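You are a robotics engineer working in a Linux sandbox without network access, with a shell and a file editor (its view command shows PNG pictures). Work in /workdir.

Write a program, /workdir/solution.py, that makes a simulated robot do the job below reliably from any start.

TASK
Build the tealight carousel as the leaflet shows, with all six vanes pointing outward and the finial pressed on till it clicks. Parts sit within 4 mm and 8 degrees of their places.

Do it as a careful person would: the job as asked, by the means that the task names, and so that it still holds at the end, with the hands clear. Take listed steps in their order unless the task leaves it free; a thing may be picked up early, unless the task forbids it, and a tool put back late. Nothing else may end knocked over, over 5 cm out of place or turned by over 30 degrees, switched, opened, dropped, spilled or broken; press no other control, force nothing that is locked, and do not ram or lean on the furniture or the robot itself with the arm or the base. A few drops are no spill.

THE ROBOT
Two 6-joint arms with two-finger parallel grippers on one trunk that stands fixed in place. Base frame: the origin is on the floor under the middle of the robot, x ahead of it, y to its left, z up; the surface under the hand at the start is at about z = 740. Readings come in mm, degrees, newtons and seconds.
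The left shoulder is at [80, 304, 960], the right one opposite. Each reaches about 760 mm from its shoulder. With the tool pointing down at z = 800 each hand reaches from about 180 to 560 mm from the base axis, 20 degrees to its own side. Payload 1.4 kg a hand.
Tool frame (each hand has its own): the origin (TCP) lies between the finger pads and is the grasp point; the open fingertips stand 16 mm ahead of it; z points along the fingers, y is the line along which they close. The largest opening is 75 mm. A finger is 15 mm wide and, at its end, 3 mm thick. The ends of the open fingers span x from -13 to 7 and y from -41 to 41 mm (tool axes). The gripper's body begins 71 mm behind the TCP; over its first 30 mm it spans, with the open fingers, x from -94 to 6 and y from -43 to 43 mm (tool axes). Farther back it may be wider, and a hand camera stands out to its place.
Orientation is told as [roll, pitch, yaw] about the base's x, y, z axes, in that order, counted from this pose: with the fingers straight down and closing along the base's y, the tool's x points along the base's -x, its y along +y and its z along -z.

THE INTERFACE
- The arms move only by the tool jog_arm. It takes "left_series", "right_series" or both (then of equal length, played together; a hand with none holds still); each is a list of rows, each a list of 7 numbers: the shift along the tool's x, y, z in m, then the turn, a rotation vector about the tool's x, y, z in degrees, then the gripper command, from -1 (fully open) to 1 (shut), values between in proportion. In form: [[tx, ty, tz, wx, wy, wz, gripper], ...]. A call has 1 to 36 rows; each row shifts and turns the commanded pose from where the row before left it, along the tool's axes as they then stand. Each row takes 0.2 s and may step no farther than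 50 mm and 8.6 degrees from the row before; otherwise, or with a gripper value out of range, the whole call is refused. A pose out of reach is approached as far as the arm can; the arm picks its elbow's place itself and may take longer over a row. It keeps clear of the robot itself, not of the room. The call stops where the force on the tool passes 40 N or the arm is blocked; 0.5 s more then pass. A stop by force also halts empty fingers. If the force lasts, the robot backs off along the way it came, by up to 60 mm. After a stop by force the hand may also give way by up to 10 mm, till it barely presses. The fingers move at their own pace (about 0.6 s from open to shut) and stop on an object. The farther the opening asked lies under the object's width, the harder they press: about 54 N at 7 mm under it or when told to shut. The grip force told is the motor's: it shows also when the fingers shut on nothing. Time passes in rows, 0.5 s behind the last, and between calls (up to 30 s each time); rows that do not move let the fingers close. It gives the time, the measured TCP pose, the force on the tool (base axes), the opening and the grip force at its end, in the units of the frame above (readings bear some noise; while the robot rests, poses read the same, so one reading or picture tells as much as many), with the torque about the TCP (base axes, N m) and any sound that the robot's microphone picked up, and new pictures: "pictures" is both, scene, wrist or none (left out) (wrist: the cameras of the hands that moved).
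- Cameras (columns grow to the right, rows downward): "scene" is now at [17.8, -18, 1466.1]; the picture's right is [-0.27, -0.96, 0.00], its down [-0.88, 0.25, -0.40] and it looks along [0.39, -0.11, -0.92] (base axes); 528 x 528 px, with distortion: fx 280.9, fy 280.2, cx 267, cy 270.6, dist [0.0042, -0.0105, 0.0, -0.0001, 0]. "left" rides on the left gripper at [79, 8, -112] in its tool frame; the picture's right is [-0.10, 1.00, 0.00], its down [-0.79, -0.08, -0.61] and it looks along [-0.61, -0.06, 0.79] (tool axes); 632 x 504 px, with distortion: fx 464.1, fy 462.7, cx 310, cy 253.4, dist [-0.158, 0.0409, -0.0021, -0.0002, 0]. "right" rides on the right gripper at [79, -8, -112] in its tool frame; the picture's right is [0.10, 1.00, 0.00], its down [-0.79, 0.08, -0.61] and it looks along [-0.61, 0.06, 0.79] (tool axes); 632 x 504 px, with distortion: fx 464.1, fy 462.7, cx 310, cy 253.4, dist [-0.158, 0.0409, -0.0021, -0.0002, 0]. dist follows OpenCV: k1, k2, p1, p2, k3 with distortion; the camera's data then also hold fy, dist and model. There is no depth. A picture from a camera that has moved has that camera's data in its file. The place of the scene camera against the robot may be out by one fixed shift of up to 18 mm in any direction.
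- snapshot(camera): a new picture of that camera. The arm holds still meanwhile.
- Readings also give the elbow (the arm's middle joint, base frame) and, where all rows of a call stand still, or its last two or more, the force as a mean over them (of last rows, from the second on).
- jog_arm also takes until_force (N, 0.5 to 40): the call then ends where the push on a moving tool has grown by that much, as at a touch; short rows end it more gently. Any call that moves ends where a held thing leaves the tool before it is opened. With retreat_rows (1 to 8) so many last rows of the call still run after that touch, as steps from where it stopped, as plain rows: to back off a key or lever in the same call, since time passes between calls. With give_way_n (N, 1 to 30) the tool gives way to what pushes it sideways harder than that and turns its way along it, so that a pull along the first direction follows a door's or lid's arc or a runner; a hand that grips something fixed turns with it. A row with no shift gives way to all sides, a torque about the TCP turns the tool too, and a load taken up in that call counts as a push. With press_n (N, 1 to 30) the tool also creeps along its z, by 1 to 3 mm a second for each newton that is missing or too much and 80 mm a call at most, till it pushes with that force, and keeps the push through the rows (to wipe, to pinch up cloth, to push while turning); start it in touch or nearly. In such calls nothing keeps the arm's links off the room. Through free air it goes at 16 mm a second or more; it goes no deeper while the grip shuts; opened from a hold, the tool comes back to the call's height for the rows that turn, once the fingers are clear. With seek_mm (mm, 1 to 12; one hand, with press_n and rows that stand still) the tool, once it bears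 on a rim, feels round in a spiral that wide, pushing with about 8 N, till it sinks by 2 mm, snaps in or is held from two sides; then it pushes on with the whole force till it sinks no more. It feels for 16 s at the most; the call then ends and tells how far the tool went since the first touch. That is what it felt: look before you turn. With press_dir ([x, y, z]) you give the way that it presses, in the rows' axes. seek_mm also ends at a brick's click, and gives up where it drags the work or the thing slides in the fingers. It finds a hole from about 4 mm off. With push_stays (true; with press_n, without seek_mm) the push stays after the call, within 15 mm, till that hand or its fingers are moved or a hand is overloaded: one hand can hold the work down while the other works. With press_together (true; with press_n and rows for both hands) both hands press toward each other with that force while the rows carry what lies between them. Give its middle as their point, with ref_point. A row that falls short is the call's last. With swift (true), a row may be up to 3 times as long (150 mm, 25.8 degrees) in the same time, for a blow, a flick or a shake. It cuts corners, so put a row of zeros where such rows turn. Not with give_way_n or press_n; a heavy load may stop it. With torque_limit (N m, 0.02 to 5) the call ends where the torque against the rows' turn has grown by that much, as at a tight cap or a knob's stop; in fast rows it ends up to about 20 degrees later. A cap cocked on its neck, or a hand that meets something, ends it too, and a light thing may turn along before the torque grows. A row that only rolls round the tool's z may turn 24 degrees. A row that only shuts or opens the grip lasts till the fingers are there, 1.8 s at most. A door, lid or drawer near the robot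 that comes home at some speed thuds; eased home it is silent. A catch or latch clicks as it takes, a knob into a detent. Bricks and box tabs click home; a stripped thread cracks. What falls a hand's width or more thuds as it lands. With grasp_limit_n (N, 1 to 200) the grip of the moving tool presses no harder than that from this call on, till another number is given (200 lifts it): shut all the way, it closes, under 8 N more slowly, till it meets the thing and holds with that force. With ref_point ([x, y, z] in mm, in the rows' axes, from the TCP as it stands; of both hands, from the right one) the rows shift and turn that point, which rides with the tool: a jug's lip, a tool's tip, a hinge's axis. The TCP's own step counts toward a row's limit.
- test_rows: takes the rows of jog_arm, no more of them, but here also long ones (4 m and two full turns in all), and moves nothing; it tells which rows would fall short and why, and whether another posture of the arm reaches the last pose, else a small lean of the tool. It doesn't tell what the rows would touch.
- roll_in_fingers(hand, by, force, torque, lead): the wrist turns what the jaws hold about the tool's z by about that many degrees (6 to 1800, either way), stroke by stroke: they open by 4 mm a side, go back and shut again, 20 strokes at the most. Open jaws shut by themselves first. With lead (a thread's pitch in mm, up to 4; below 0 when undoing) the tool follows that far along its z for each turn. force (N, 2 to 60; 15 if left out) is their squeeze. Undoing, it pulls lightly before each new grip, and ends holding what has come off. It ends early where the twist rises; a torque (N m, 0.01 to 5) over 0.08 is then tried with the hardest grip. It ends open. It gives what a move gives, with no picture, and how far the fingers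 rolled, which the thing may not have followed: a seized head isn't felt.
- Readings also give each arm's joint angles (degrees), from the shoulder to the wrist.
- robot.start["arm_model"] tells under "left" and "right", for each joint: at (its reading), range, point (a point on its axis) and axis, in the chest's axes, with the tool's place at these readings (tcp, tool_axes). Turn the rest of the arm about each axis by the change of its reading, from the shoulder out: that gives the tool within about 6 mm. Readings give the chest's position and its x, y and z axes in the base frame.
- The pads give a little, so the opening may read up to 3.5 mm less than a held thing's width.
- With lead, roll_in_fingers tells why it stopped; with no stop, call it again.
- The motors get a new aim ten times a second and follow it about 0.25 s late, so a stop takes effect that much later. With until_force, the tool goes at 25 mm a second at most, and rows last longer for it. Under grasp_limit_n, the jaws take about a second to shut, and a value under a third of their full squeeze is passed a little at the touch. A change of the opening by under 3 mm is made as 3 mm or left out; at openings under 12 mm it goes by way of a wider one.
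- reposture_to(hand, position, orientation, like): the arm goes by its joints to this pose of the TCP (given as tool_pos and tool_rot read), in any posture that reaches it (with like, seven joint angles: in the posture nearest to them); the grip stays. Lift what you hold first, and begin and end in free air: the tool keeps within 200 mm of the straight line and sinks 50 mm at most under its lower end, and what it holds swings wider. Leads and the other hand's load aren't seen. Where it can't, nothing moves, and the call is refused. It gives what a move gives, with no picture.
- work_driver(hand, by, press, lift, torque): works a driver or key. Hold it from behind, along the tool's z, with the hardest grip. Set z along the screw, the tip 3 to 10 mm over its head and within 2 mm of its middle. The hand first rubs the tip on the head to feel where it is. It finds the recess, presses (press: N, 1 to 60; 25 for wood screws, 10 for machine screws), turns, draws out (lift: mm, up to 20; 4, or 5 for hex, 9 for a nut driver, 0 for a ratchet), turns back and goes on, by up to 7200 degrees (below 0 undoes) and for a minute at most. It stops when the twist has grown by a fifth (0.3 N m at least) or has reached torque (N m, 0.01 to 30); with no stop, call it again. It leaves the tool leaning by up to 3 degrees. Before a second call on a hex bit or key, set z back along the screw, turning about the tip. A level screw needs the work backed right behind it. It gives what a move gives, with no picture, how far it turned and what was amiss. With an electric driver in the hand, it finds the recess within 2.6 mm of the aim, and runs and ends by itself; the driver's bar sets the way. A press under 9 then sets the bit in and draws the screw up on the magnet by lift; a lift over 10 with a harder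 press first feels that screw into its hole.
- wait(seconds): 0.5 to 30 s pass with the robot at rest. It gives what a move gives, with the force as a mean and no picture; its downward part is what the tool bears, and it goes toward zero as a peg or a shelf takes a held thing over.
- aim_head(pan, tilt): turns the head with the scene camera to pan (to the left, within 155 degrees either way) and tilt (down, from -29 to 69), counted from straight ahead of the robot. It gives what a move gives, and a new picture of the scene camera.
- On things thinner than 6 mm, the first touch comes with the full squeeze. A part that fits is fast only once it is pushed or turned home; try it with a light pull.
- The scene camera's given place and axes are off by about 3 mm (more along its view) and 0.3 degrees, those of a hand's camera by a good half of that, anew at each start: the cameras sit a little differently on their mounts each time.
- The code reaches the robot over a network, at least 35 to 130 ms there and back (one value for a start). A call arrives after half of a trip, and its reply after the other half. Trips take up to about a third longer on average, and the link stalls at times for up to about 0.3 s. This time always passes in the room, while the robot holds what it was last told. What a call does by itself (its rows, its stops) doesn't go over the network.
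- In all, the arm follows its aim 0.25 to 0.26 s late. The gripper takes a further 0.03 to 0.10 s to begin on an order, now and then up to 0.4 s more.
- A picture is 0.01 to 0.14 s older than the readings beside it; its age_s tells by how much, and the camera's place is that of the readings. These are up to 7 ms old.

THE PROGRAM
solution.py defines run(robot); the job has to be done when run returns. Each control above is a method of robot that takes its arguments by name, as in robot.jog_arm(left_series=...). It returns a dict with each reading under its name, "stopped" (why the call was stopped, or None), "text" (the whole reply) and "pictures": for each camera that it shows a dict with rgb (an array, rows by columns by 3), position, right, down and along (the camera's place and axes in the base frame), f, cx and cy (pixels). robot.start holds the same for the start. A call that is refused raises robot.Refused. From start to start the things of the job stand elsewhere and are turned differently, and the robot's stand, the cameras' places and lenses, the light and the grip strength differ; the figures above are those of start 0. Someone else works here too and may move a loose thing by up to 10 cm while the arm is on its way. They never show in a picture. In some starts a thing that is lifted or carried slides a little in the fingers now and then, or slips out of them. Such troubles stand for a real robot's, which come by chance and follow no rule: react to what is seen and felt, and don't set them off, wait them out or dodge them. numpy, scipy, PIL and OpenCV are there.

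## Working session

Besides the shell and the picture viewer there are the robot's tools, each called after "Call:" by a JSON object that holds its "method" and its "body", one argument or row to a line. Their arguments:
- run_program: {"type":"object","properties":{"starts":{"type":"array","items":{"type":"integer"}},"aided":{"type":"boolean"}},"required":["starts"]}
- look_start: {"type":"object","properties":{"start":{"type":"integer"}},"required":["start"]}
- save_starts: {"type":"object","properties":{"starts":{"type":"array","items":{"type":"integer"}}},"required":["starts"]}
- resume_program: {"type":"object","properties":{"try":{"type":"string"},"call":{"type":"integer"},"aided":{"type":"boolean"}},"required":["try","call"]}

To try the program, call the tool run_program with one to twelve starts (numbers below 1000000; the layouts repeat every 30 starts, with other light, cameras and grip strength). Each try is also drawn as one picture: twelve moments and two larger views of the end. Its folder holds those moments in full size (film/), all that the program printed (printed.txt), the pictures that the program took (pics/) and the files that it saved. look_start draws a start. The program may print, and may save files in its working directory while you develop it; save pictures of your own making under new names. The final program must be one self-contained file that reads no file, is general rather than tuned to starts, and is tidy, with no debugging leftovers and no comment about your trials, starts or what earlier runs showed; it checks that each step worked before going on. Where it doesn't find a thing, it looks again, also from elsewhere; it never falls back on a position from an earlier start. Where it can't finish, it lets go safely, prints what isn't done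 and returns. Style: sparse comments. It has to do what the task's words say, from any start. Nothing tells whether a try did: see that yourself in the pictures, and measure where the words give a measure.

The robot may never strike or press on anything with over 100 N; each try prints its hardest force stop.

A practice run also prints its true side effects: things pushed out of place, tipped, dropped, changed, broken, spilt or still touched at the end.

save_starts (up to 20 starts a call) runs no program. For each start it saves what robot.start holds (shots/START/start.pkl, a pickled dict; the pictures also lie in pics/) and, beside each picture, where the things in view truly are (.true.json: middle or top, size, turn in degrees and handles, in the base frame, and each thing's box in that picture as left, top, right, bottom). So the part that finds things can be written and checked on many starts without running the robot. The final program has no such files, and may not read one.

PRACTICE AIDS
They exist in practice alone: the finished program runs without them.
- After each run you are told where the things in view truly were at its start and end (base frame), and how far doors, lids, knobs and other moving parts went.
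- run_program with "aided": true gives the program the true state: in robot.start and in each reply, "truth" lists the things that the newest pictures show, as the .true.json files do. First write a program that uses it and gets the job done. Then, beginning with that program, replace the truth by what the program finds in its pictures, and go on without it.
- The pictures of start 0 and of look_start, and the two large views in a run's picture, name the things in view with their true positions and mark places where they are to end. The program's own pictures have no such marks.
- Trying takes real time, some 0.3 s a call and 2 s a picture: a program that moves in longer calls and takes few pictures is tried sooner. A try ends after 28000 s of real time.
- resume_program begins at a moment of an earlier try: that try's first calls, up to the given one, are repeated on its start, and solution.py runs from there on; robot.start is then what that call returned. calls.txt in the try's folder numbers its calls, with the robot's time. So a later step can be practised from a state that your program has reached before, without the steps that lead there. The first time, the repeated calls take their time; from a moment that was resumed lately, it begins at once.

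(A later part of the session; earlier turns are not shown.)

```bash
cd /workdir && wc -l src/*.py && cat src/job.py | sed -n 1,420p
```

```text
   211 src/arm.py
   435 src/bench.py
   774 src/job.py
   154 src/kin.py
     9 src/main.py
   105 src/paths.py
   189 src/shapes.py
   399 src/vision.py
  2276 total
HANDY = 25  # degrees left of the line from the right shoulder to the hub: there a vane is set in most easily
FINIAL_RIM = 10.9


class Grip:
    """How a kind of part is held: which point of the fingers meets it at what height, and from which sides."""

    def __init__(self, depths, height, width, leans, best, force=200, lift=30, hover=(70, 0), spare=26,
                 turns=range(0, 360, 10), offsets=(0,), sways=(0,)):
        self.width, self.force, self.lift, self.hover, self.opening = width, force, lift, hover, min(width + spare, 60)
        self.poses, self.costs = [], []
        for turn, lean, offset, sway, depth in itertools.product(turns, leans, offsets, sways, np.ravel(depths)):
            if depth + 0.3 * abs(sway) < 18:  # else the higher finger would miss the part
                pinch = shift(0, offset, height(lean) if callable(height) else height) @ pose(ry(sway))
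                self.poses.append(pinch @ pointing(turn, lean) @ shift(0.3 * (10 - depth), 0, -depth))
                self.costs.append(0.4 * abs(lean - best) + 0.5 * abs(sway) + 2.2 * (depth - np.min(depths)))
        self.poses, self.costs = np.array(self.poses), np.array(self.costs)

    def before(self, grasp, share=1.0):
        return shift(z=share * self.hover[1]) @ grasp @ shift(z=-share * self.hover[0])


def below(top):
    """The lowest grip on a long part that leaves its top clear of the gripper's body."""
    return lambda lean: top + 8 - 64 / math.cos(math.radians(lean))


GRIPS = {
    TEALIGHT: Grip(12, 13.8, 38, range(0, 45, 5), 10, force=25),
    TURNTABLE: Grip(2, below(PIN_TOP), 8.8, range(10, 65, 5), 15, lift=40),
    POST: Grip(2, 126, 14, range(10, 50, 5), 15, lift=40),
    BEAM: Grip((4, 6, 8, 10), 6, 26, range(-20, 45, 10), 10, hover=(50, 15), spare=15, turns=(-90, 90),
               offsets=(-30, -20, 20, 30), sways=range(-25, 26, 5)),
    HUB: Grip(7, 30, 22, range(0, 45, 5), 15),
    VANE: Grip(10, 13, 13, range(0, 45, 5), 15, lift=40, hover=(15, 45), turns=(0,)),
    FINIAL: Grip(7, 15, 19, range(10, 50, 5), 15),
}
PICKUPS = {
    **GRIPS,
    TURNTABLE: Grip(2, 125, 8.8, range(60, 85, 5), 60, lift=40),
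    POST: Grip((11, 13), 126, 14, range(55, 85, 5), 60, lift=40),
    BEAM: Grip(range(4, 15, 2), 6, 26, range(-20, 45, 10), 10, hover=(50, 15), spare=11, turns=(-90, 90),
               offsets=(-70, -50, -25, 25, 50, 70), sways=range(-25, 26, 5)),
    FINIAL: Grip((9, 11), 15, 19, range(55, 85, 5), 60),
}


def grip_for(part):
    lying = part.fallen and (part.kind is BEAM or tilt(part.pose) > 15)
    return (PICKUPS if lying else GRIPS)[part.kind]


def astride(beam, offset, tip, sway, turn):
    """A hand pose that closes across a beam, with the fingertips so far beyond and above a point of its axis."""
    along = beam[:3, 1] * np.sign(beam[1, 1])
    across = pose(rz(math.degrees(math.atan2(-along[0], along[1]))), beam[:3, 3] + offset * along)
    return across @ pose(ry(-sway) @ rz(turn) @ DOWN, (tip[0], 0, tip[1])) @ shift(z=-16)


def groping(misses):
    """How far to aim beside a rim's middle after these misses: against their drift, and out along a spiral."""
    aside = np.zeros(3)
    for miss in misses:
        aside = np.clip(aside - 0.35 * np.clip(miss, -2, 2) * [1, 1, 0], -1.6, 1.6)
    return aside + rz(137 * len(misses)) @ [0.35 * math.sqrt(max(len(misses) - 1, 0)), 0, 0]


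class Seat:
    """Where a part belongs on another, the heights at which it has to pass a rim, and how it may be turned."""

    def __init__(self, kind, parent, local, gates, turns=range(0, 360, 10), guides=None, swing=None, tilts=(0,)):
        """Guides are the rods that make up the rim at each height; swing is the heading to leave the hub at."""
        self.kind, self.parent, self.local, self.gates = kind, parent, local, gates
        self.guides, self.swing = guides or {}, swing
        self.depth, self.middles = max(gates, default=0), {gate: np.array([0, 0, gate]) for gate in gates}
        self.turns = np.array([pose(ry(by) @ rz(turn)) for by in tilts for turn in turns])

    @property
    def pose(self):
        return self.local if self.parent is None else self.parent.pose @ self.local

    def offset(self, part):
        return (inv(self.pose) @ part.pose)[:3, 3]

    def middle(self, gate):
        """Where the rim at a height is just now."""
        tips = [apply(inv(self.pose) @ rod.pose, (0, 0, BEAM_HEIGHT + gate)) for rod in self.guides.get(gate, ())]
        return np.r_[np.mean(tips, axis=0)[:2] if tips else (0, 0), gate]

    def gauge(self, part):
        """Notes where the part has to be to pass each rim; rods that it already sits on don't count, as it drags them."""
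        for gate, rods in self.guides.items():
            if all(self.offset(part)[2] > top + 2 for top in self.guides if self.guides[top] == rods):
                self.middles[gate] = self.middle(gate)

    def rims(self):
        """Points that a camera should see while the part goes in."""
        centres = [(*self.offset(rod)[:2], gate) for gate, rods in self.guides.items() for rod in rods]
        centres = centres or [(0, 0, self.depth + self.kind.skin[:, 2].min())]
        return apply(self.pose, [rz(a) @ [14, 0, z] + at for at in centres for a in range(0, 360, 45) for z in (2, 12)])

    def swung(self, share=1.0):
        """The motion that turns the hub to its heading."""
        hub = self.parent.pose
        return hub @ spin(share * wrap(self.swing - heading(hub))) @ inv(hub)


class Job:
    def __init__(self, robot):
        self.robot = robot
        self.arms = [Arm(robot, side) for side in ("left", "right")]
        self.arms[0].partner, self.arms[1].partner = self.arms[::-1]
        self.bench = Bench(self.arms)
        self.spots, self.shunned, self.unseen, self.doubted = [], [], [], None
        self.attempt, self.offers, self.random = 0, 0, np.random.default_rng(0)

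    def note(self, *args):
        pass

    def travel(self, arm, goal):
        if np.abs(goal - arm.q).max() < 0.5:
            return
        path = Room(self.bench, arm).route(goal)
        if path is None:
            self.park(arm.partner)
            path = Room(self.bench, arm).route(goal)
        if path is None:
            raise Trouble(f"the {arm.side} arm finds no way")
        arm.follow(path)

    def visit(self, arm, goal):
        """Takes an empty hand to a posture from which it is to look."""
        self.travel(arm, goal)
        if arm.opening < WIDE_OPEN - 3:
            arm.fingers(WIDE_OPEN)

    def station(self, arm, inward, lean=10):
        """A posture high above the bench, swung so many degrees towards the other arm."""
        swing = inward if arm.side == "right" else -inward
        place = arm.chain.foot + rz(swing) @ [235, 0, 0]
        return arm.chain.ik(pointing(swing, lean, (place[0], place[1], self.bench.height + 290)))

    def park(self, arm):
        goal = self.station(arm, -25)
        if np.abs(goal - arm.q).max() > 3:
            path = Room(self.bench, arm).route(goal)
            if path is None:
                raise Trouble(f"the {arm.side} arm finds no way back")
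            arm.follow(path)

    def make_way(self, arm, poses):
        """Parks the other arm if it is near to these poses of the hand."""
        if Room(self.bench, arm).apart(*arm.balls(arm.joints_for(poses), WIDE_OPEN, arm.load())).min() < 35:
            self.park(arm.partner)

    def scan(self, arm, goal, doubtful=()):
        """Looks for missing parts from one posture, and returns the known ones that it saw; doubtful ones may be dropped."""
        bench = self.bench
        self.visit(arm, goal)
        fit = bench.look([arm], focus=doubtful)
        if bench.parts and not bench.sighted(fit, arm):
            return []
        seen = [part for part in bench.parts if bench.found(fit, part)]
        for part in doubtful:
            if bench.missed(fit, part) and part.loose:
                bench.lose(part)
        bench.discover(arm, fit.views[0][0])
        return seen or bench.parts[:1]

    def stations(self):
        left, right = self.arms
        for lean, step in ((10, 0), (24, 12), (0, -12), (17, 6)):
            for arm, angles in ((right, (25, 0, -25, -48)), (left, (45, 20, -5))):
                for angle in angles:
                    yield arm, self.station(arm, angle + step, lean)

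    def survey(self):
        """Looks over the bench with both hands until every part has been seen from two places."""
        bench, sure = self.bench, set()
        for number, (arm, goal) in enumerate(self.stations()):
            seen = self.scan(arm, goal, [part for part in bench.parts if part not in sure])
            if seen:
                sure.update(seen)
                bench.regauge(arm)
            self.note('survey', arm.side, goal[0], [k.name for k in self.bench.missing()], [p.kind.name for p in bench.parts if p not in sure])
            if not bench.missing() and (sure.issuperset(bench.parts) or number > 12):
                return bench.measure_area()
        raise Trouble("not found: " + ", ".join(kind.name for kind in bench.missing()))

    def glance(self, arm, goal):
        try:
            self.scan(arm, goal)
        except Trouble:
            arm.resync(0)

    def search(self, near):
        """Looks for a lost part, first around the place where it was last known."""
        bench = self.bench
        ring = np.array([rz(a) @ [70, 0, 0] + [near[0], near[1], bench.height + 30] for a in range(0, 360, 45)])
        free = sorted((arm for arm in self.arms if not arm.held), key=lambda arm: np.linalg.norm(arm.pose[:3, 3] - near))
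        eye = None
        for arm in free[:1] * 2 + free[::-1]:
            if not bench.missing():
                break
            self.park(arm.partner)
            goal = Room(bench, arm).viewpoint(ring, eye, (340, 420), 58)
            if goal is not None:
                self.glance(arm, goal)
                eye = arm.eye
        bench.dropped.update(bench.missing())
        for arm, goal in self.stations():
            if arm in free and bench.missing():
                self.glance(arm, goal)
        if bench.missing():
            raise Trouble("not found again: " + ", ".join(kind.name for kind in bench.missing()))

    def find_base(self):
        """Looks for the base from above, as someone may have shifted it."""
        bench = self.bench
        for arm, goal in self.stations():
            if not arm.held:
                self.park(arm.partner)
                self.visit(arm, goal)
                fit = bench.look([arm], [bench.base])
                if bench.found(fit, bench.base) and fit.match(bench.base)[1] > 100:
                    return
                if bench.refind_base(arm, fit.views[0][0]):
                    return
        raise Trouble("not found again: base")

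    def review(self, parts):
        """Looks at the parts from other sides until each has been found, and returns those that haven't."""
        bench, eye = self.bench, None
        for arm in [arm for arm in self.arms if not arm.held] * 2:
            points = np.vstack([apply(part.pose, part.kind.sparse[::6]) for part in parts])
            goal = Room(bench, arm).viewpoint(points, arm.eye if eye is None else eye, (270, 340, 420))
            if goal is not None:
                self.visit(arm, goal)
                fit, eye = bench.look([arm], parts), arm.eye
                parts = [part for part in parts if not bench.found(fit, part)]
            if not parts:
                break
        return parts

    def ease(self, arm, poses):
        """The cost of each series of hand poses for the arm's joints; infinite where one is out of reach."""
        q = arm.joints_for(poses)
        margin = np.minimum(arm.chain.margin(q), arm.camera_gap(q) + 2).reshape(poses.shape[:-2]).min(0)
        q = q.reshape(*poses.shape[:-2], 6)
        strain = np.maximum(20 - margin, 0) + 0.7 * np.maximum(58 - q[..., 2].min(0), 0)
        return np.where(margin > 4, strain + 0.12 * (np.abs(q[0, ..., 5]) + np.abs(q[0, ..., 4] - 90)), np.inf)

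    def clear(self, room, poses, opening):
        q = room.arm.joints_for(poses[:3])
        return room.clearance(np.vstack([q, (q[0] + q[1:]) / 2]), opening).min()

    def placings(self, seat, grasps):
        """For each turn in the seat and each grasp: the hand's pose when seated, hovering, drawn back and swung round."""
        seated = (seat.pose @ seat.turns)[:, None] @ grasps
        poses = [seated, shift(z=seat.depth + 24) @ seated, seated @ shift(z=-40)]
        return np.array(poses if seat.swing is None else poses + [seat.swung() @ T for T in poses[::2]])

    def choose_grasp(self, part, seat, at=None):
        """The cost, arm and grasp that suit both the part's place and its seat best, or None."""
        grip, options = grip_for(part) if at is None else GRIPS[part.kind], []
        grasps = (part.pose if at is None else at) @ grip.poses
        picks = np.array([grasps, shift(z=grip.lift) @ grasps, grip.before(grasps)])
        shunned = sum(20 * (np.linalg.norm((grasps - T)[:, :3] * [40, 40, 40, 1], axis=(1, 2)) < 18) for T in self.shunned)
        for arm in self.arms:
            costs = self.ease(arm, picks) + grip.costs + shunned + 3 * max(self.attempt - 1, 0) * self.random.random(len(grasps))
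            usable = np.nonzero(np.isfinite(costs))[0]
            if len(usable):
                places = self.placings(seat, grip.poses[usable])
                totals = self.ease(arm, places) + costs[usable]
                room = Room(self.bench, arm, [part], alone=True)
                options += [(totals[t, k], room, usable[k], places[:, t, k]) for t, k in zip(*np.nonzero(np.isfinite(totals)))]
        best, gaps, tried = None, {}, 0
        for cost, room, k, places in sorted(options, key=lambda option: option[0]):
            if tried > 250 or (best and best[0] < cost):
                break
            if (room, k) not in gaps:
                gaps[room, k] = self.clear(room, picks[:, k], grip.opening)
            if gaps[room, k] > 0:
                tried += 1
                gap = min(gaps[room, k], self.clear(room, places, grip.width + 12))
                if gap > 0 and (best is None or cost + 2 * max(6 - gap, 0) < best[0]):
                    best = cost + 2 * max(6 - gap, 0), room.arm, grip.poses[k]
        return best

    def choose_turn(self, arm, seat):
        """The cost, turn in the seat and hand poses that suit the held part best, or None."""
        places = self.placings(seat, inv(arm.held.local)[None])[:, :, 0]
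        costs, room = np.minimum(self.ease(arm, places), 100), Room(self.bench, arm, alone=True)
        margins = arm.chain.margin(arm.joints_for(places).reshape(len(places), -1, 6)).min(0)
        options = []
        for k in np.nonzero(margins > -2)[0]:
            gap = self.clear(room, places[:, k], arm.opening + 12)
            if gap > -6:
                options.append((costs[k] + 3 * max(8 - gap, 0) + 5 * max(4 - margins[k], 0), seat.turns[k], places[:, k]))
        return min(options, key=lambda option: option[0], default=None)

    def halts(self, seat):
        """Free places on the bench where a part for the seat can be set down and gripped anew."""
        kind, bench, turns = seat.kind, self.bench, [heading(turn) for turn in seat.turns]
        if kind.holder:
            taken = [part.pose[:2, 3] for part in bench.all(kind) if part.loose]
            free = [holder for holder in bench.all(kind.holder) if all(math.dist(holder.pose[:2, 3], at) > 10 for at in taken)]
            gates, tilts = {VANE: ([15.6], [0]), BEAM: ([], range(-16, 17, 8))}.get(kind, ([14], [0]))
            return [Seat(kind, holder, np.eye(4), gates, turns, tilts=tilts) for holder in free]
        level = [spot for spot in self.spots if abs(spot[2, 3] - bench.height - kind.standing[2, 3]) < 4]
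        return [Seat(kind, None, spot, [], turns) for spot in level if bench.vacant(kind, spot, 0)]

    def detour(self, part, seat):
        """Sets a part down where it can be gripped in a way that suits the seat; tells if there is such a place."""
        options = []
        for halt in self.halts(seat):
            first = self.choose_turn(part.parent, halt) if part.held else self.choose_grasp(part, halt)
            second = first and self.choose_grasp(part, seat, halt.pose)
            if second:
                options.append((first[0] + second[0], first, halt))
        if options:
            _, first, halt = min(options, key=lambda option: option[0])
            self.place(part.parent if part.held else self.lift(self.grab(part, *first[1:])), halt)
        return bool(options)

    def fetch(self, seat):
        """Has a part ready in a hand for the seat, and returns that arm."""
        for arm in self.arms:
            if arm.held and not ((self.offers > 2 or not self.choose_turn(arm, seat)) and self.detour(arm.held, seat)):
                return arm
        for _ in range(2):
            loose = [part for part in self.bench.all(seat.kind) if part.loose]
            choices = [(*choice, part) for part in loose for choice in [self.choose_grasp(part, seat)] if choice]
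            if choices:
                _, arm, grasp, part = min(choices, key=lambda choice: choice[0])
                return self.lift(self.grab(part, arm, grasp))
            if not any(self.detour(part, seat) for part in loose):
                break
        if seat.kind is BEAM and loose and self.bench.all(BEAM.holder):
            (self.rake if tilt(loose[0].pose) < 20 else self.tip_over)(loose[0])
        raise Trouble(f"the {seat.kind.name} can't be reached")

    def rake(self, beam):
        """Draws one end of a fallen beam nearer with the shut fingers."""
        options = []
        for offset, sway, turn, stroke in itertools.product((-80, -60, 60, 80), range(0, 50, 5), (-90, 90), (22, 32, 42)):
            start, end = (astride(beam.pose, offset, (x + 0.17 * sway, 5), sway, turn) for x in (20, 20 - stroke))
            options.append((0.4 * sway - stroke, [start, shift(z=45) @ start, shift(z=2) @ end, shift(z=45) @ end]))
        arm, (_, _, end, away) = self.reach_for(beam, options, 0)
        arm.line(end, pace=4, free=False)
        arm.line(away, pace=8)
        self.bench.lose(beam)

    def tip_over(self, beam):
        """Pinches a beam that has fallen on edge, and sets it on its risers so far aslant that it tips flat."""
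        options, risers = [], self.bench.all(BEAM.holder)[0].pose
        for offset, sway, turn, depth in itertools.product((-70, -25, 0, 25, 70), range(10, 50, 5), (-90, 90), (0, 3, 6)):
            start = astride(beam.pose @ shift(z=6), offset, (0, 0), sway, turn) @ shift(z=depth)
            end = astride(risers, offset, (0, 17), 38, turn) @ shift(z=depth)
            poses = [start, shift(z=20) @ start @ shift(z=-25), shift(z=45) @ start, shift(z=35) @ end, end]
            options.append((0.2 * abs(offset) + 0.3 * abs(sway - 25) - 3 * depth, poses))
        arm, (_, _, up, over, end) = self.reach_for(beam, options, 38)
        arm.fingers(0)
        for goal in (up, over, end):
            arm.line(goal, pace=6)
        arm.fingers(38)
        arm.line(shift(z=20) @ end @ shift(z=-35), pace=8)
        self.bench.lose(beam)

    def reach_for(self, part, options, opening):
        """Picks the best of some costed series of hand poses, and goes by way of its second pose to its first."""
        arm = min(self.arms, key=lambda arm: np.linalg.norm(arm.chain.foot - part.pose[:3, 3]))
        room, series = Room(self.bench, arm, [part], alone=True), np.array([poses for _, poses in options])
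        costs = self.ease(arm, series.swapaxes(0, 1)) + [cost + 2 * self.attempt * self.random.random() for cost, _ in options]
        self.note('RAKE', np.isfinite(costs).sum(), tilt(part.pose))
        for poses in series[np.argsort(costs)[:np.isfinite(costs).sum()]]:
            if room.clearance(arm.joints_for(poses), opening).min() > 0:
                self.make_way(arm, poses)
                arm.fingers(opening)
                self.travel(arm, arm.joints_for(poses[1]))
                before = part.pose[:3, 3]
                self.check(arm, part)
                start, back = shift(*part.pose[:3, 3] - before) @ poses[:2]
                arm.reach(start, back, 2)
                return arm, poses
        raise Trouble(f"the {part.kind.name} is out of reach")

    def expect(self, fit, part, least=0.4):
        if self.bench.missed(fit, part, least):
            self.doubted = part
            raise Trouble(f"the {part.kind.name} is not where it was")

    def check(self, arm, part):
        """Looks at a part that is about to be gripped."""
        fit = self.bench.look([arm], focus=[part])
        self.expect(fit, self.bench.base, 0.2)
        self.bench.refind(fit)
        if part.loose and part in self.bench.parts and self.bench.missed(fit, part):
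            self.bench.part_from_holder(part)
            self.bench.lose(part)
        if part not in self.bench.parts or self.bench.missed(fit, part):
            raise Trouble(f"the {part.kind.name} is not where it was")
        if self.bench.astray(fit, 0.55):
            raise Trouble(f"the {arm.side} hand has lost its bearings")

    def grab(self, part, arm, grasp):
        grip = grip_for(part)
        self.note('GRASP', part.kind.name, arm.side, tilt(grasp @ pose(DOWN)), heading(part.pose @ grasp @ pose(DOWN)))
        self.shunned.append(part.pose @ grasp)
        arm.fingers(grip.opening)
        self.make_way(arm, np.array([part.pose @ grasp, shift(z=grip.lift) @ part.pose @ grasp, grip.before(part.pose @ grasp)]))
        self.travel(arm, arm.joints_for(grip.before(part.pose @ grasp)))
        self.check(arm, part)
        arm.line(grip.before(part.pose @ grasp, 0.4))
        self.check(arm, part)
        for _ in range(4):
            free = arm.reach(part.pose @ grasp, grip.before(part.pose @ grasp, 0.35), 1.6)
            self.check(arm, part)
            miss = (arm.pose - part.pose @ grasp)[:3, 3]
            there = np.linalg.norm(miss) < 3 and miss[2] > -2
```

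```bash
cd /workdir && sed -n 420,774p src/job.py; cat src/main.py
```

```text
            there = np.linalg.norm(miss) < 3 and miss[2] > -2
            if there or not free:
                break
        if not there:
            raise Trouble(f"the hand doesn't get to the {part.kind.name}")
        local, place = inv(arm.pose) @ part.pose, shift(*part.pose[:3, 3]) @ spin(heading(part.pose))
        arm.fingers(0, grasp_limit_n=grip.force)
        self.note('opening', arm.opening, miss)
        if not arm.holds(part) or arm.opening > grip.width + 5:
            raise Trouble(f"the fingers missed the {part.kind.name}")
        self.shunned, self.offers = [], 0
        if part.loose and not part.kind.holder:
            self.spots.append(place)
        self.bench.part_from_holder(part)
        local[1, 3] -= apply(local, grasp[:3, 3])[1]
        arm.held = part
        part.attach(arm, local)
        return arm

    def lift(self, arm):
        arm.line(shift(z=GRIPS[arm.held.kind].lift) @ arm.pose, pace=6)
        self.bench.look([arm])
        return arm

    def watch(self, arm, points, poses):
        """Brings the other hand's camera to where it sees the points from the side, clear of these hand poses."""
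        other = arm.partner
        goal = Room(self.bench, other, ahead=arm.joints_for(poses)).viewpoint(points, arm.eye)
        if goal is None:
            return [arm]
        if np.abs(goal - other.q).max() > 3:
            self.visit(other, goal)
        return [arm, other]

    def hand_at(self, arm, seat, turn, offset):
        return seat.pose @ shift(*offset) @ turn @ inv(arm.held.local)

    def inspect(self, eyes, seat, touched=False):
        fit = self.bench.look(eyes, self.bench.frame_parts() if touched else (), [seat.parent] if seat.parent else [])
        self.expect(fit, self.bench.base, 0.2)
        if seat.parent:
            self.expect(fit, seat.parent)

    def place(self, arm, seat):
        part, choice = arm.held, self.choose_turn(arm, seat)
        self.offers += 1
        if not choice:
            raise Trouble(f"the {part.kind.name}'s seat is out of reach")
        _, turn, poses = choice
        self.make_way(arm, poses)
        self.travel(arm, arm.joints_for(shift(z=4) @ poses[1]))
        foot = part.kind.sparse[np.linalg.norm(part.kind.sparse, axis=1) < 25]
        eyes = self.watch(arm, np.vstack([seat.rims(), apply(part.pose, foot)]), poses)
        self.inspect(eyes, seat)
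        self.note('hover', offset_of(part, seat), len(eyes))
        try:
            self.insert(arm, seat, turn, eyes)
        except Trouble:
            if not arm.snapped:
                raise
        self.let_go(arm, seat, turn, eyes)
        if part.seated and part.kind is not FINIAL:
            self.reseat(part, seat.swing)
        return part

    def reseat(self, part, swing):
        """Looks again at a part that seems to sit high or aslant, and pushes it home if it does."""
        for _ in range(2):
            if part.askew and not self.review([part]) and part.askew:
                self.take_again([part], swing, push=True)

    def look_over(self):
        """Looks at all that has been built, and reseats the small parts that have been jolted."""
        seated = [part for part in self.bench.parts if part.seated]
        self.unseen = self.review(seated) if seated else []
        for part in seated:
            if part.kind in (TEALIGHT, VANE):
                self.reseat(part, heading(part.parent.pose) if part.kind is VANE else None)

    def insert(self, arm, seat, turn, eyes):
        """Taps the part lightly on each rim, correcting by sight, until it has slipped past; then lowers it home."""
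        part, plunge, arm.snapped = arm.held, 3.5, False
        misses = {gate: [] for gate in seat.gates}

        def hand(offset):
            return self.hand_at(arm, seat, turn, offset)

        seat.gauge(part)
        while True:
            height = seat.offset(part)[2]
            ahead = [gate for gate in seat.gates if height > gate - 1.6]
            if not ahead:
                break
            gate = ahead[0]
            if len(misses[gate]) > 11:
                raise Trouble(f"the {part.kind.name} doesn't go in")
            room = min([23] + [passed - gate - 7 for passed in seat.gates if passed > gate])
            if gate < seat.depth and height > gate + room:
                self.sink(arm, seat, turn, seat.middles[gate] + [0, 0, room - 4])
                self.inspect(eyes, seat, True)
                seat.gauge(part)
            arm.reach(hand(seat.middles[gate] + [0, 0, 6]), hand(seat.middles[gate] + [0, 0, room]), 1.3, part.local[:3, 3], 3)
            self.inspect(eyes, seat, height < gate + 3 or gate < seat.depth)
            seat.gauge(part)
            self.note('poised', gate, offset_of(part, seat), seat.middles[gate])
            aim = seat.middles[gate] + groping(misses[gate])
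            arm.approach(hand(aim), hand(aim + [0, 0, 14]), part.local[:3, 3], True, plunge / 14)
            self.note('tap', seat.offset(part) - aim, arm.force)
            self.inspect(eyes, seat, True)
            self.note('seen', gate, offset_of(part, seat), seat.middles[gate])
            miss = seat.offset(part) - seat.middle(gate)
            misses[gate].append(miss)
            plunge = min(plunge + 1.5, 7) if miss[2] > 0.7 else max(plunge - 0.5, 3.5)
        snaps = part.kind is FINIAL and seat.parent is not None
        for push in (1.5, 4, 7):
            self.sink(arm, seat, turn, (0, 0, 0), push)
            self.inspect(eyes, seat, True)
            self.note('sunk', offset_of(part, seat))
            if seat.offset(part)[2] < (4.5 if snaps else 1.5):
                break
        else:
            if seat.offset(part)[2] > 0.6 * min(seat.gates, default=8):
                raise Trouble(f"the {part.kind.name} doesn't go home")
        if snaps:
            if not arm.snapped and not arm.press(part.local[:3, 3], range(8, 45, 4)):
                raise Trouble("the finial doesn't click")
            self.bench.look(eyes, self.bench.frame_parts())

    def sink(self, arm, seat, turn, goal, push=0.0):
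        """Lowers the part in steps as long as it follows, aiming at last so far below the goal."""
        part = arm.held
        for _ in range(14):
            before = seat.offset(part)[2]
            arm.line(self.hand_at(arm, seat, turn, (*goal[:2], max(before - 8, goal[2]) - push)), pace=3, free=False)
            now = seat.offset(part)
            self.note('sink', now, arm.force)
            if now[2] < goal[2] + 1 or now[2] > before - 1:
                break

    def upright(self, swing):
        """The hub's pose at a heading when the frame doesn't lean."""
        base = self.bench.base.pose
        return base @ shift(z=HOLE_FLOOR + SHOULDER) @ spin(swing - heading(base))

    def square(self, swing):
        """The nearest heading of the hub at which its spokes lie as the leaflet shows them."""
        return swing + wrap(heading(self.bench.base.pose) + 30 - swing, 60)

    def drift(self):
        """How far the turntable has been dragged round from the way that the leaflet shows it."""
        return wrap(heading(self.bench.all(TURNTABLE)[0].pose) - self.bench.facing, 120)

    def trim(self, hub):
        """The heading to turn the hub to by the finial, which takes the turntable along."""
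        now = heading(hub.pose)
        return now + np.clip(self.square(now - self.drift()) - now, -30, 30)

    def stray(self, hub, swing):
        """How far the hub has to go sideways and to turn to stand upright at a heading."""
        return (self.upright(swing) - hub.pose)[:3, 3] * [1, 1, 0], wrap(swing - heading(hub.pose))

    def steer(self, arm, seat, eyes):
        """With a part held in the hub, turns the hub to its heading and stands the frame upright."""
        hub = seat.parent
        for _ in range(4):
            lean, by = self.stray(hub, seat.swing)
            self.note('STEER', lean, by, offset_of(arm.held, seat), truly(self.robot))
            if seat.kind is VANE:
                lean[2] = 1 - seat.offset(arm.held)[2]  # a vane that bears on the hub would tip it
            if np.linalg.norm(lean[:2]) < 2 and lean[2] > -1.3 and abs(by) < 2:
                return
            centre = hub.pose[:3, 3]
            righting = pose((self.upright(seat.swing) @ inv(hub.pose @ spin(by)))[:3, :3], centre + lean) @ shift(*-centre)
            poses = [righting @ seat.swung(share) @ arm.pose for share in np.linspace(0, 1, int(abs(by) / 10) + 2)[1:]]
            arm.follow(arm.joints_for(np.array(poses)), pace=6, free=False)
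            self.bench.repose(hub, hub.local @ spin(by))
            if self.bench.missed(self.bench.look(eyes, self.bench.frame_parts()), hub):
                return

    def let_go(self, arm, seat, turn, eyes):
        part, bench = arm.held, self.bench
        if seat.swing is not None:
            with contextlib.suppress(Trouble):
                self.steer(arm, seat, eyes)
        arm.held = None
        part.attach(seat.parent, seat.local @ spin(heading(turn)))
        if part.seated and seat.parent.kind not in KINDS:
            part.attach(None, part.pose)
        arm.fingers(arm.opening + 14)
        arm.line(arm.pose @ shift(z=-40), pace=8)
        fit = bench.look(eyes, [part, *(bench.frame_parts() if part.wobbly else ())])
        self.note('END', offset_of(part, seat), fit.match(part), truly(self.robot))
        if not bench.found(fit, part) and self.review([part]):
            bench.lose(part)
            raise Trouble(f"the {part.kind.name} has left its seat")

    def take_again(self, parts, swing, push=False):
        """Grips the handiest of some seated parts anew, to push it home or to steer the hub with it."""
        options = []
        for part in parts:
            seat = Seat(part.kind, part.parent, shift(*part.home) @ spin(heading(part.local)), [], (0,), swing=swing)
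            choice = self.choose_grasp(part, seat)
            options += [(*choice, part, seat)] if choice else []
        self.note('AGAIN', [part.kind.name for part in parts], len(options), swing)
        if options:
            _, arm, grasp, part, seat = min(options, key=lambda option: option[0])
            poses = self.placings(seat, grasp[None])[:, 0, 0]
            self.make_way(arm, poses)
            self.travel(arm, arm.joints_for(GRIPS[part.kind].before(part.pose @ grasp)))
            eyes = self.watch(arm, seat.rims(), poses)
            self.grab(part, arm, grasp)
            if push:
                self.insert(arm, seat, np.eye(4), eyes)
            self.let_go(arm, seat, np.eye(4), eyes)

    def withdraw(self):
        """Gets both hands clear of the parts after a step has gone wrong."""
        for arm in self.arms:
            if arm.held and not arm.holds(arm.held):
                self.bench.lose(arm.held)
            if not arm.held and arm.grip > 0.9:
                arm.fingers(arm.opening + 16)
            for _ in range(5):
                if Room(self.bench, arm, alone=True).gaps(arm.q, load=arm.load())[0, 0] > 20:
                    break
                arm.line(shift(z=25) @ arm.pose if arm.held else shift(z=10) @ arm.pose @ shift(z=-25), pace=6)

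    def recover(self):
        self.withdraw()
        if self.doubted is self.bench.base:
            self.find_base()
        elif self.doubted:
            self.review([self.doubted])
        self.doubted = None
        if self.bench.missing():
            self.search(self.bench.lost_at)
            if any(part.fallen for part in self.bench.parts) and not any(arm.held for arm in self.arms):
                self.look_over()

    def persist(self, step, *args):
        """Does a step, starting it afresh whenever it goes wrong."""
        for self.attempt in range(9):
            try:
                if self.attempt:
                    self.recover()
                return step(*args)
            except (Trouble, self.robot.Refused) as trouble:
                self.note('TROUBLE', trouble)
                last = trouble
        raise last

    def fit(self, seat):
        return self.place(self.fetch(seat), seat)

    def fit_vane(self, hub, handy):
        """Sets a vane in the free socket that lies nearest to the handy bearing, and swings the next socket there."""
        vanes = [vane for vane in self.bench.all(VANE) if vane.seated]
        free = [turn for turn in range(0, 360, 60) if all(abs(wrap(heading(vane.local) - turn)) > 30 for vane in vanes)]
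        if not free:
            return
        turn = min(free, key=lambda turn: abs(wrap(heading(hub.pose) + turn + 10 - handy)))
        off = wrap(heading(hub.pose) + turn - handy)
        if vanes and abs(off) > (10 if self.attempt > 1 else 30) and not any(arm.held for arm in self.arms):
            return self.take_again(vanes, heading(hub.pose) - np.clip(off, -45, 45))
        swing = handy - turn - 60 if len(free) > 1 else self.square(handy - turn - 22 - self.drift()) + self.drift()
        self.fit(Seat(VANE, hub, spin(turn) @ shift(SOCKET_RADIUS, 0, SOCKET_TOP), [15.6], (0,), swing=swing))

    def verify(self, hub, finial):
        """Looks the carousel over with the hands clear, and rights it by the finial if it leans."""
        for again in (True, True, False):
            for arm in self.arms:
                self.park(arm)
            self.look_over()
            swing = self.trim(hub)
            lean, by = self.stray(hub, swing)
            self.note('VERIFY', lean, by, self.drift(), [p.kind.name for p in self.unseen], [p.kind.name for p in self.bench.parts if p.seated and p.askew], truly(self.robot))
            if not again or (np.linalg.norm(lean) < 3 and abs(by) < 5):
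                break
            self.take_again([finial], swing)

    def put_back(self, arm):
        """Sets a held part down in a free holder or on a place that it came from."""
        halts = self.halts(Seat(arm.held.kind, None, np.eye(4), [], range(0, 360, arm.held.kind.period or 10)))
        halts = [halt for halt in halts if self.choose_turn(arm, halt)]
        if halts:
            self.place(arm, halts[0])

    def lay_down(self, arm):
        """Lowers a held part to a bare piece of the bench and lets go of it."""
        bench, room = self.bench, Room(self.bench, arm, alone=True)
        low, high = bench.extent
        spots = apply(bench.axes, self.random.uniform(low, high, (300, 3)))
        poses = np.tile(arm.pose, (len(spots), 1, 1))
        poses[:, :3, 3] = spots
        poses[:, 2, 3] = bench.height + 1 + arm.pose[2, 3] - apply(arm.pose, arm.load())[:, 2].min()
        q = arm.joints_for(poses)
        best = poses[np.argmax(np.minimum(room.gaps(q, load=arm.load())[:, 0], 4 * arm.chain.margin(q)))]
        self.travel(arm, arm.joints_for(shift(z=60) @ best))
        arm.line(best, pace=5, free=False)
        part, arm.held = arm.held, None
        part.attach(None, part.pose)
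        arm.fingers(arm.opening + 14)
        arm.line(shift(z=60) @ arm.pose, pace=8)

    def finish(self):
        """Lets go of whatever is still held, and clears the hands."""
        for arm in self.arms:
            for step in (self.put_back, self.lay_down, self.park, self.park):
                with contextlib.suppress(Trouble, self.robot.Refused):
                    self.withdraw()
                    if arm.held or step == self.park:
                        step(arm)

    def undone(self):
        """What is left to do."""
        notes = []
        for kind in KINDS[1:]:
            good = [part for part in self.bench.all(kind) if part.seated and not part.askew and part not in self.unseen]
            if len(good) < kind.count:
                notes.append(f"{kind.name}: {len(good)} of {kind.count} in place")
        return notes

    def build(self):
        """Follows the leaflet."""
        if not self.bench.parts:  # dev
            self.survey()
        bench, base = self.bench, self.bench.base

        def put(kind, parent, local, *args, **options):
            self.note('STEP', kind.name)
            for part in bench.all(kind):  # dev
                if part.seated and np.allclose(part.home, local[:3, 3], atol=1):  # dev
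                    return part  # dev
            return self.persist(self.fit, Seat(kind, parent, local, *args, **options))

        for x, y in sorted(RINGS, key=lambda at: -apply(base.pose, (*at, 0))[0]):
            put(TEALIGHT, base, shift(x, y, SLAB), [6.2])
        turns = bench.facing - heading(base.pose) + np.arange(0, 360, 120)
        turntable = put(TURNTABLE, base, shift(z=HOLE_FLOOR), [14], turns)
        sides = sorted((-POST_SPAN, POST_SPAN), key=lambda y: apply(base.pose, (0, y, 0))[1])
        posts = [put(POST, base, shift(0, y, HOLE_FLOOR), [14]) for y in sides]
        guides = {PIN_TOP - BEAM_HEIGHT: [turntable], SHOULDER - BEAM_HEIGHT: [turntable], TENON: posts}
        put(BEAM, base, shift(z=HOLE_FLOOR + BEAM_HEIGHT), list(guides), (0, 180), guides)
        x, y, _ = base.pose[:3, 3] - self.arms[1].chain.foot
        handy = math.degrees(math.atan2(y, x)) + HANDY
        turns = handy - heading(turntable.pose) + np.arange(0, 360, 60)
        hub = put(HUB, turntable, shift(z=SHOULDER), [PIN_TOP - SHOULDER], turns)
        self.note('STEP', 'vanes')
        for _ in range(14):
            self.persist(self.fit_vane, hub, handy)
        if not all(vane.seated for vane in bench.all(VANE)):
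            raise Trouble("the free sockets can't be brought within reach")
        finial = put(FINIAL, hub, shift(z=HUB_HEIGHT), [FINIAL_RIM], swing=self.trim(hub))
        self.note('STEP', 'last look')
        self.persist(self.verify, hub, finial)
def run(robot):
    job = Job(robot)
    try:
        job.build()
    except Exception as error:
        print("Stopped:", error)
    job.finish()
    undone = job.undone()
    print("Not done: " + "; ".join(undone) if undone else "The carousel is built.")
```

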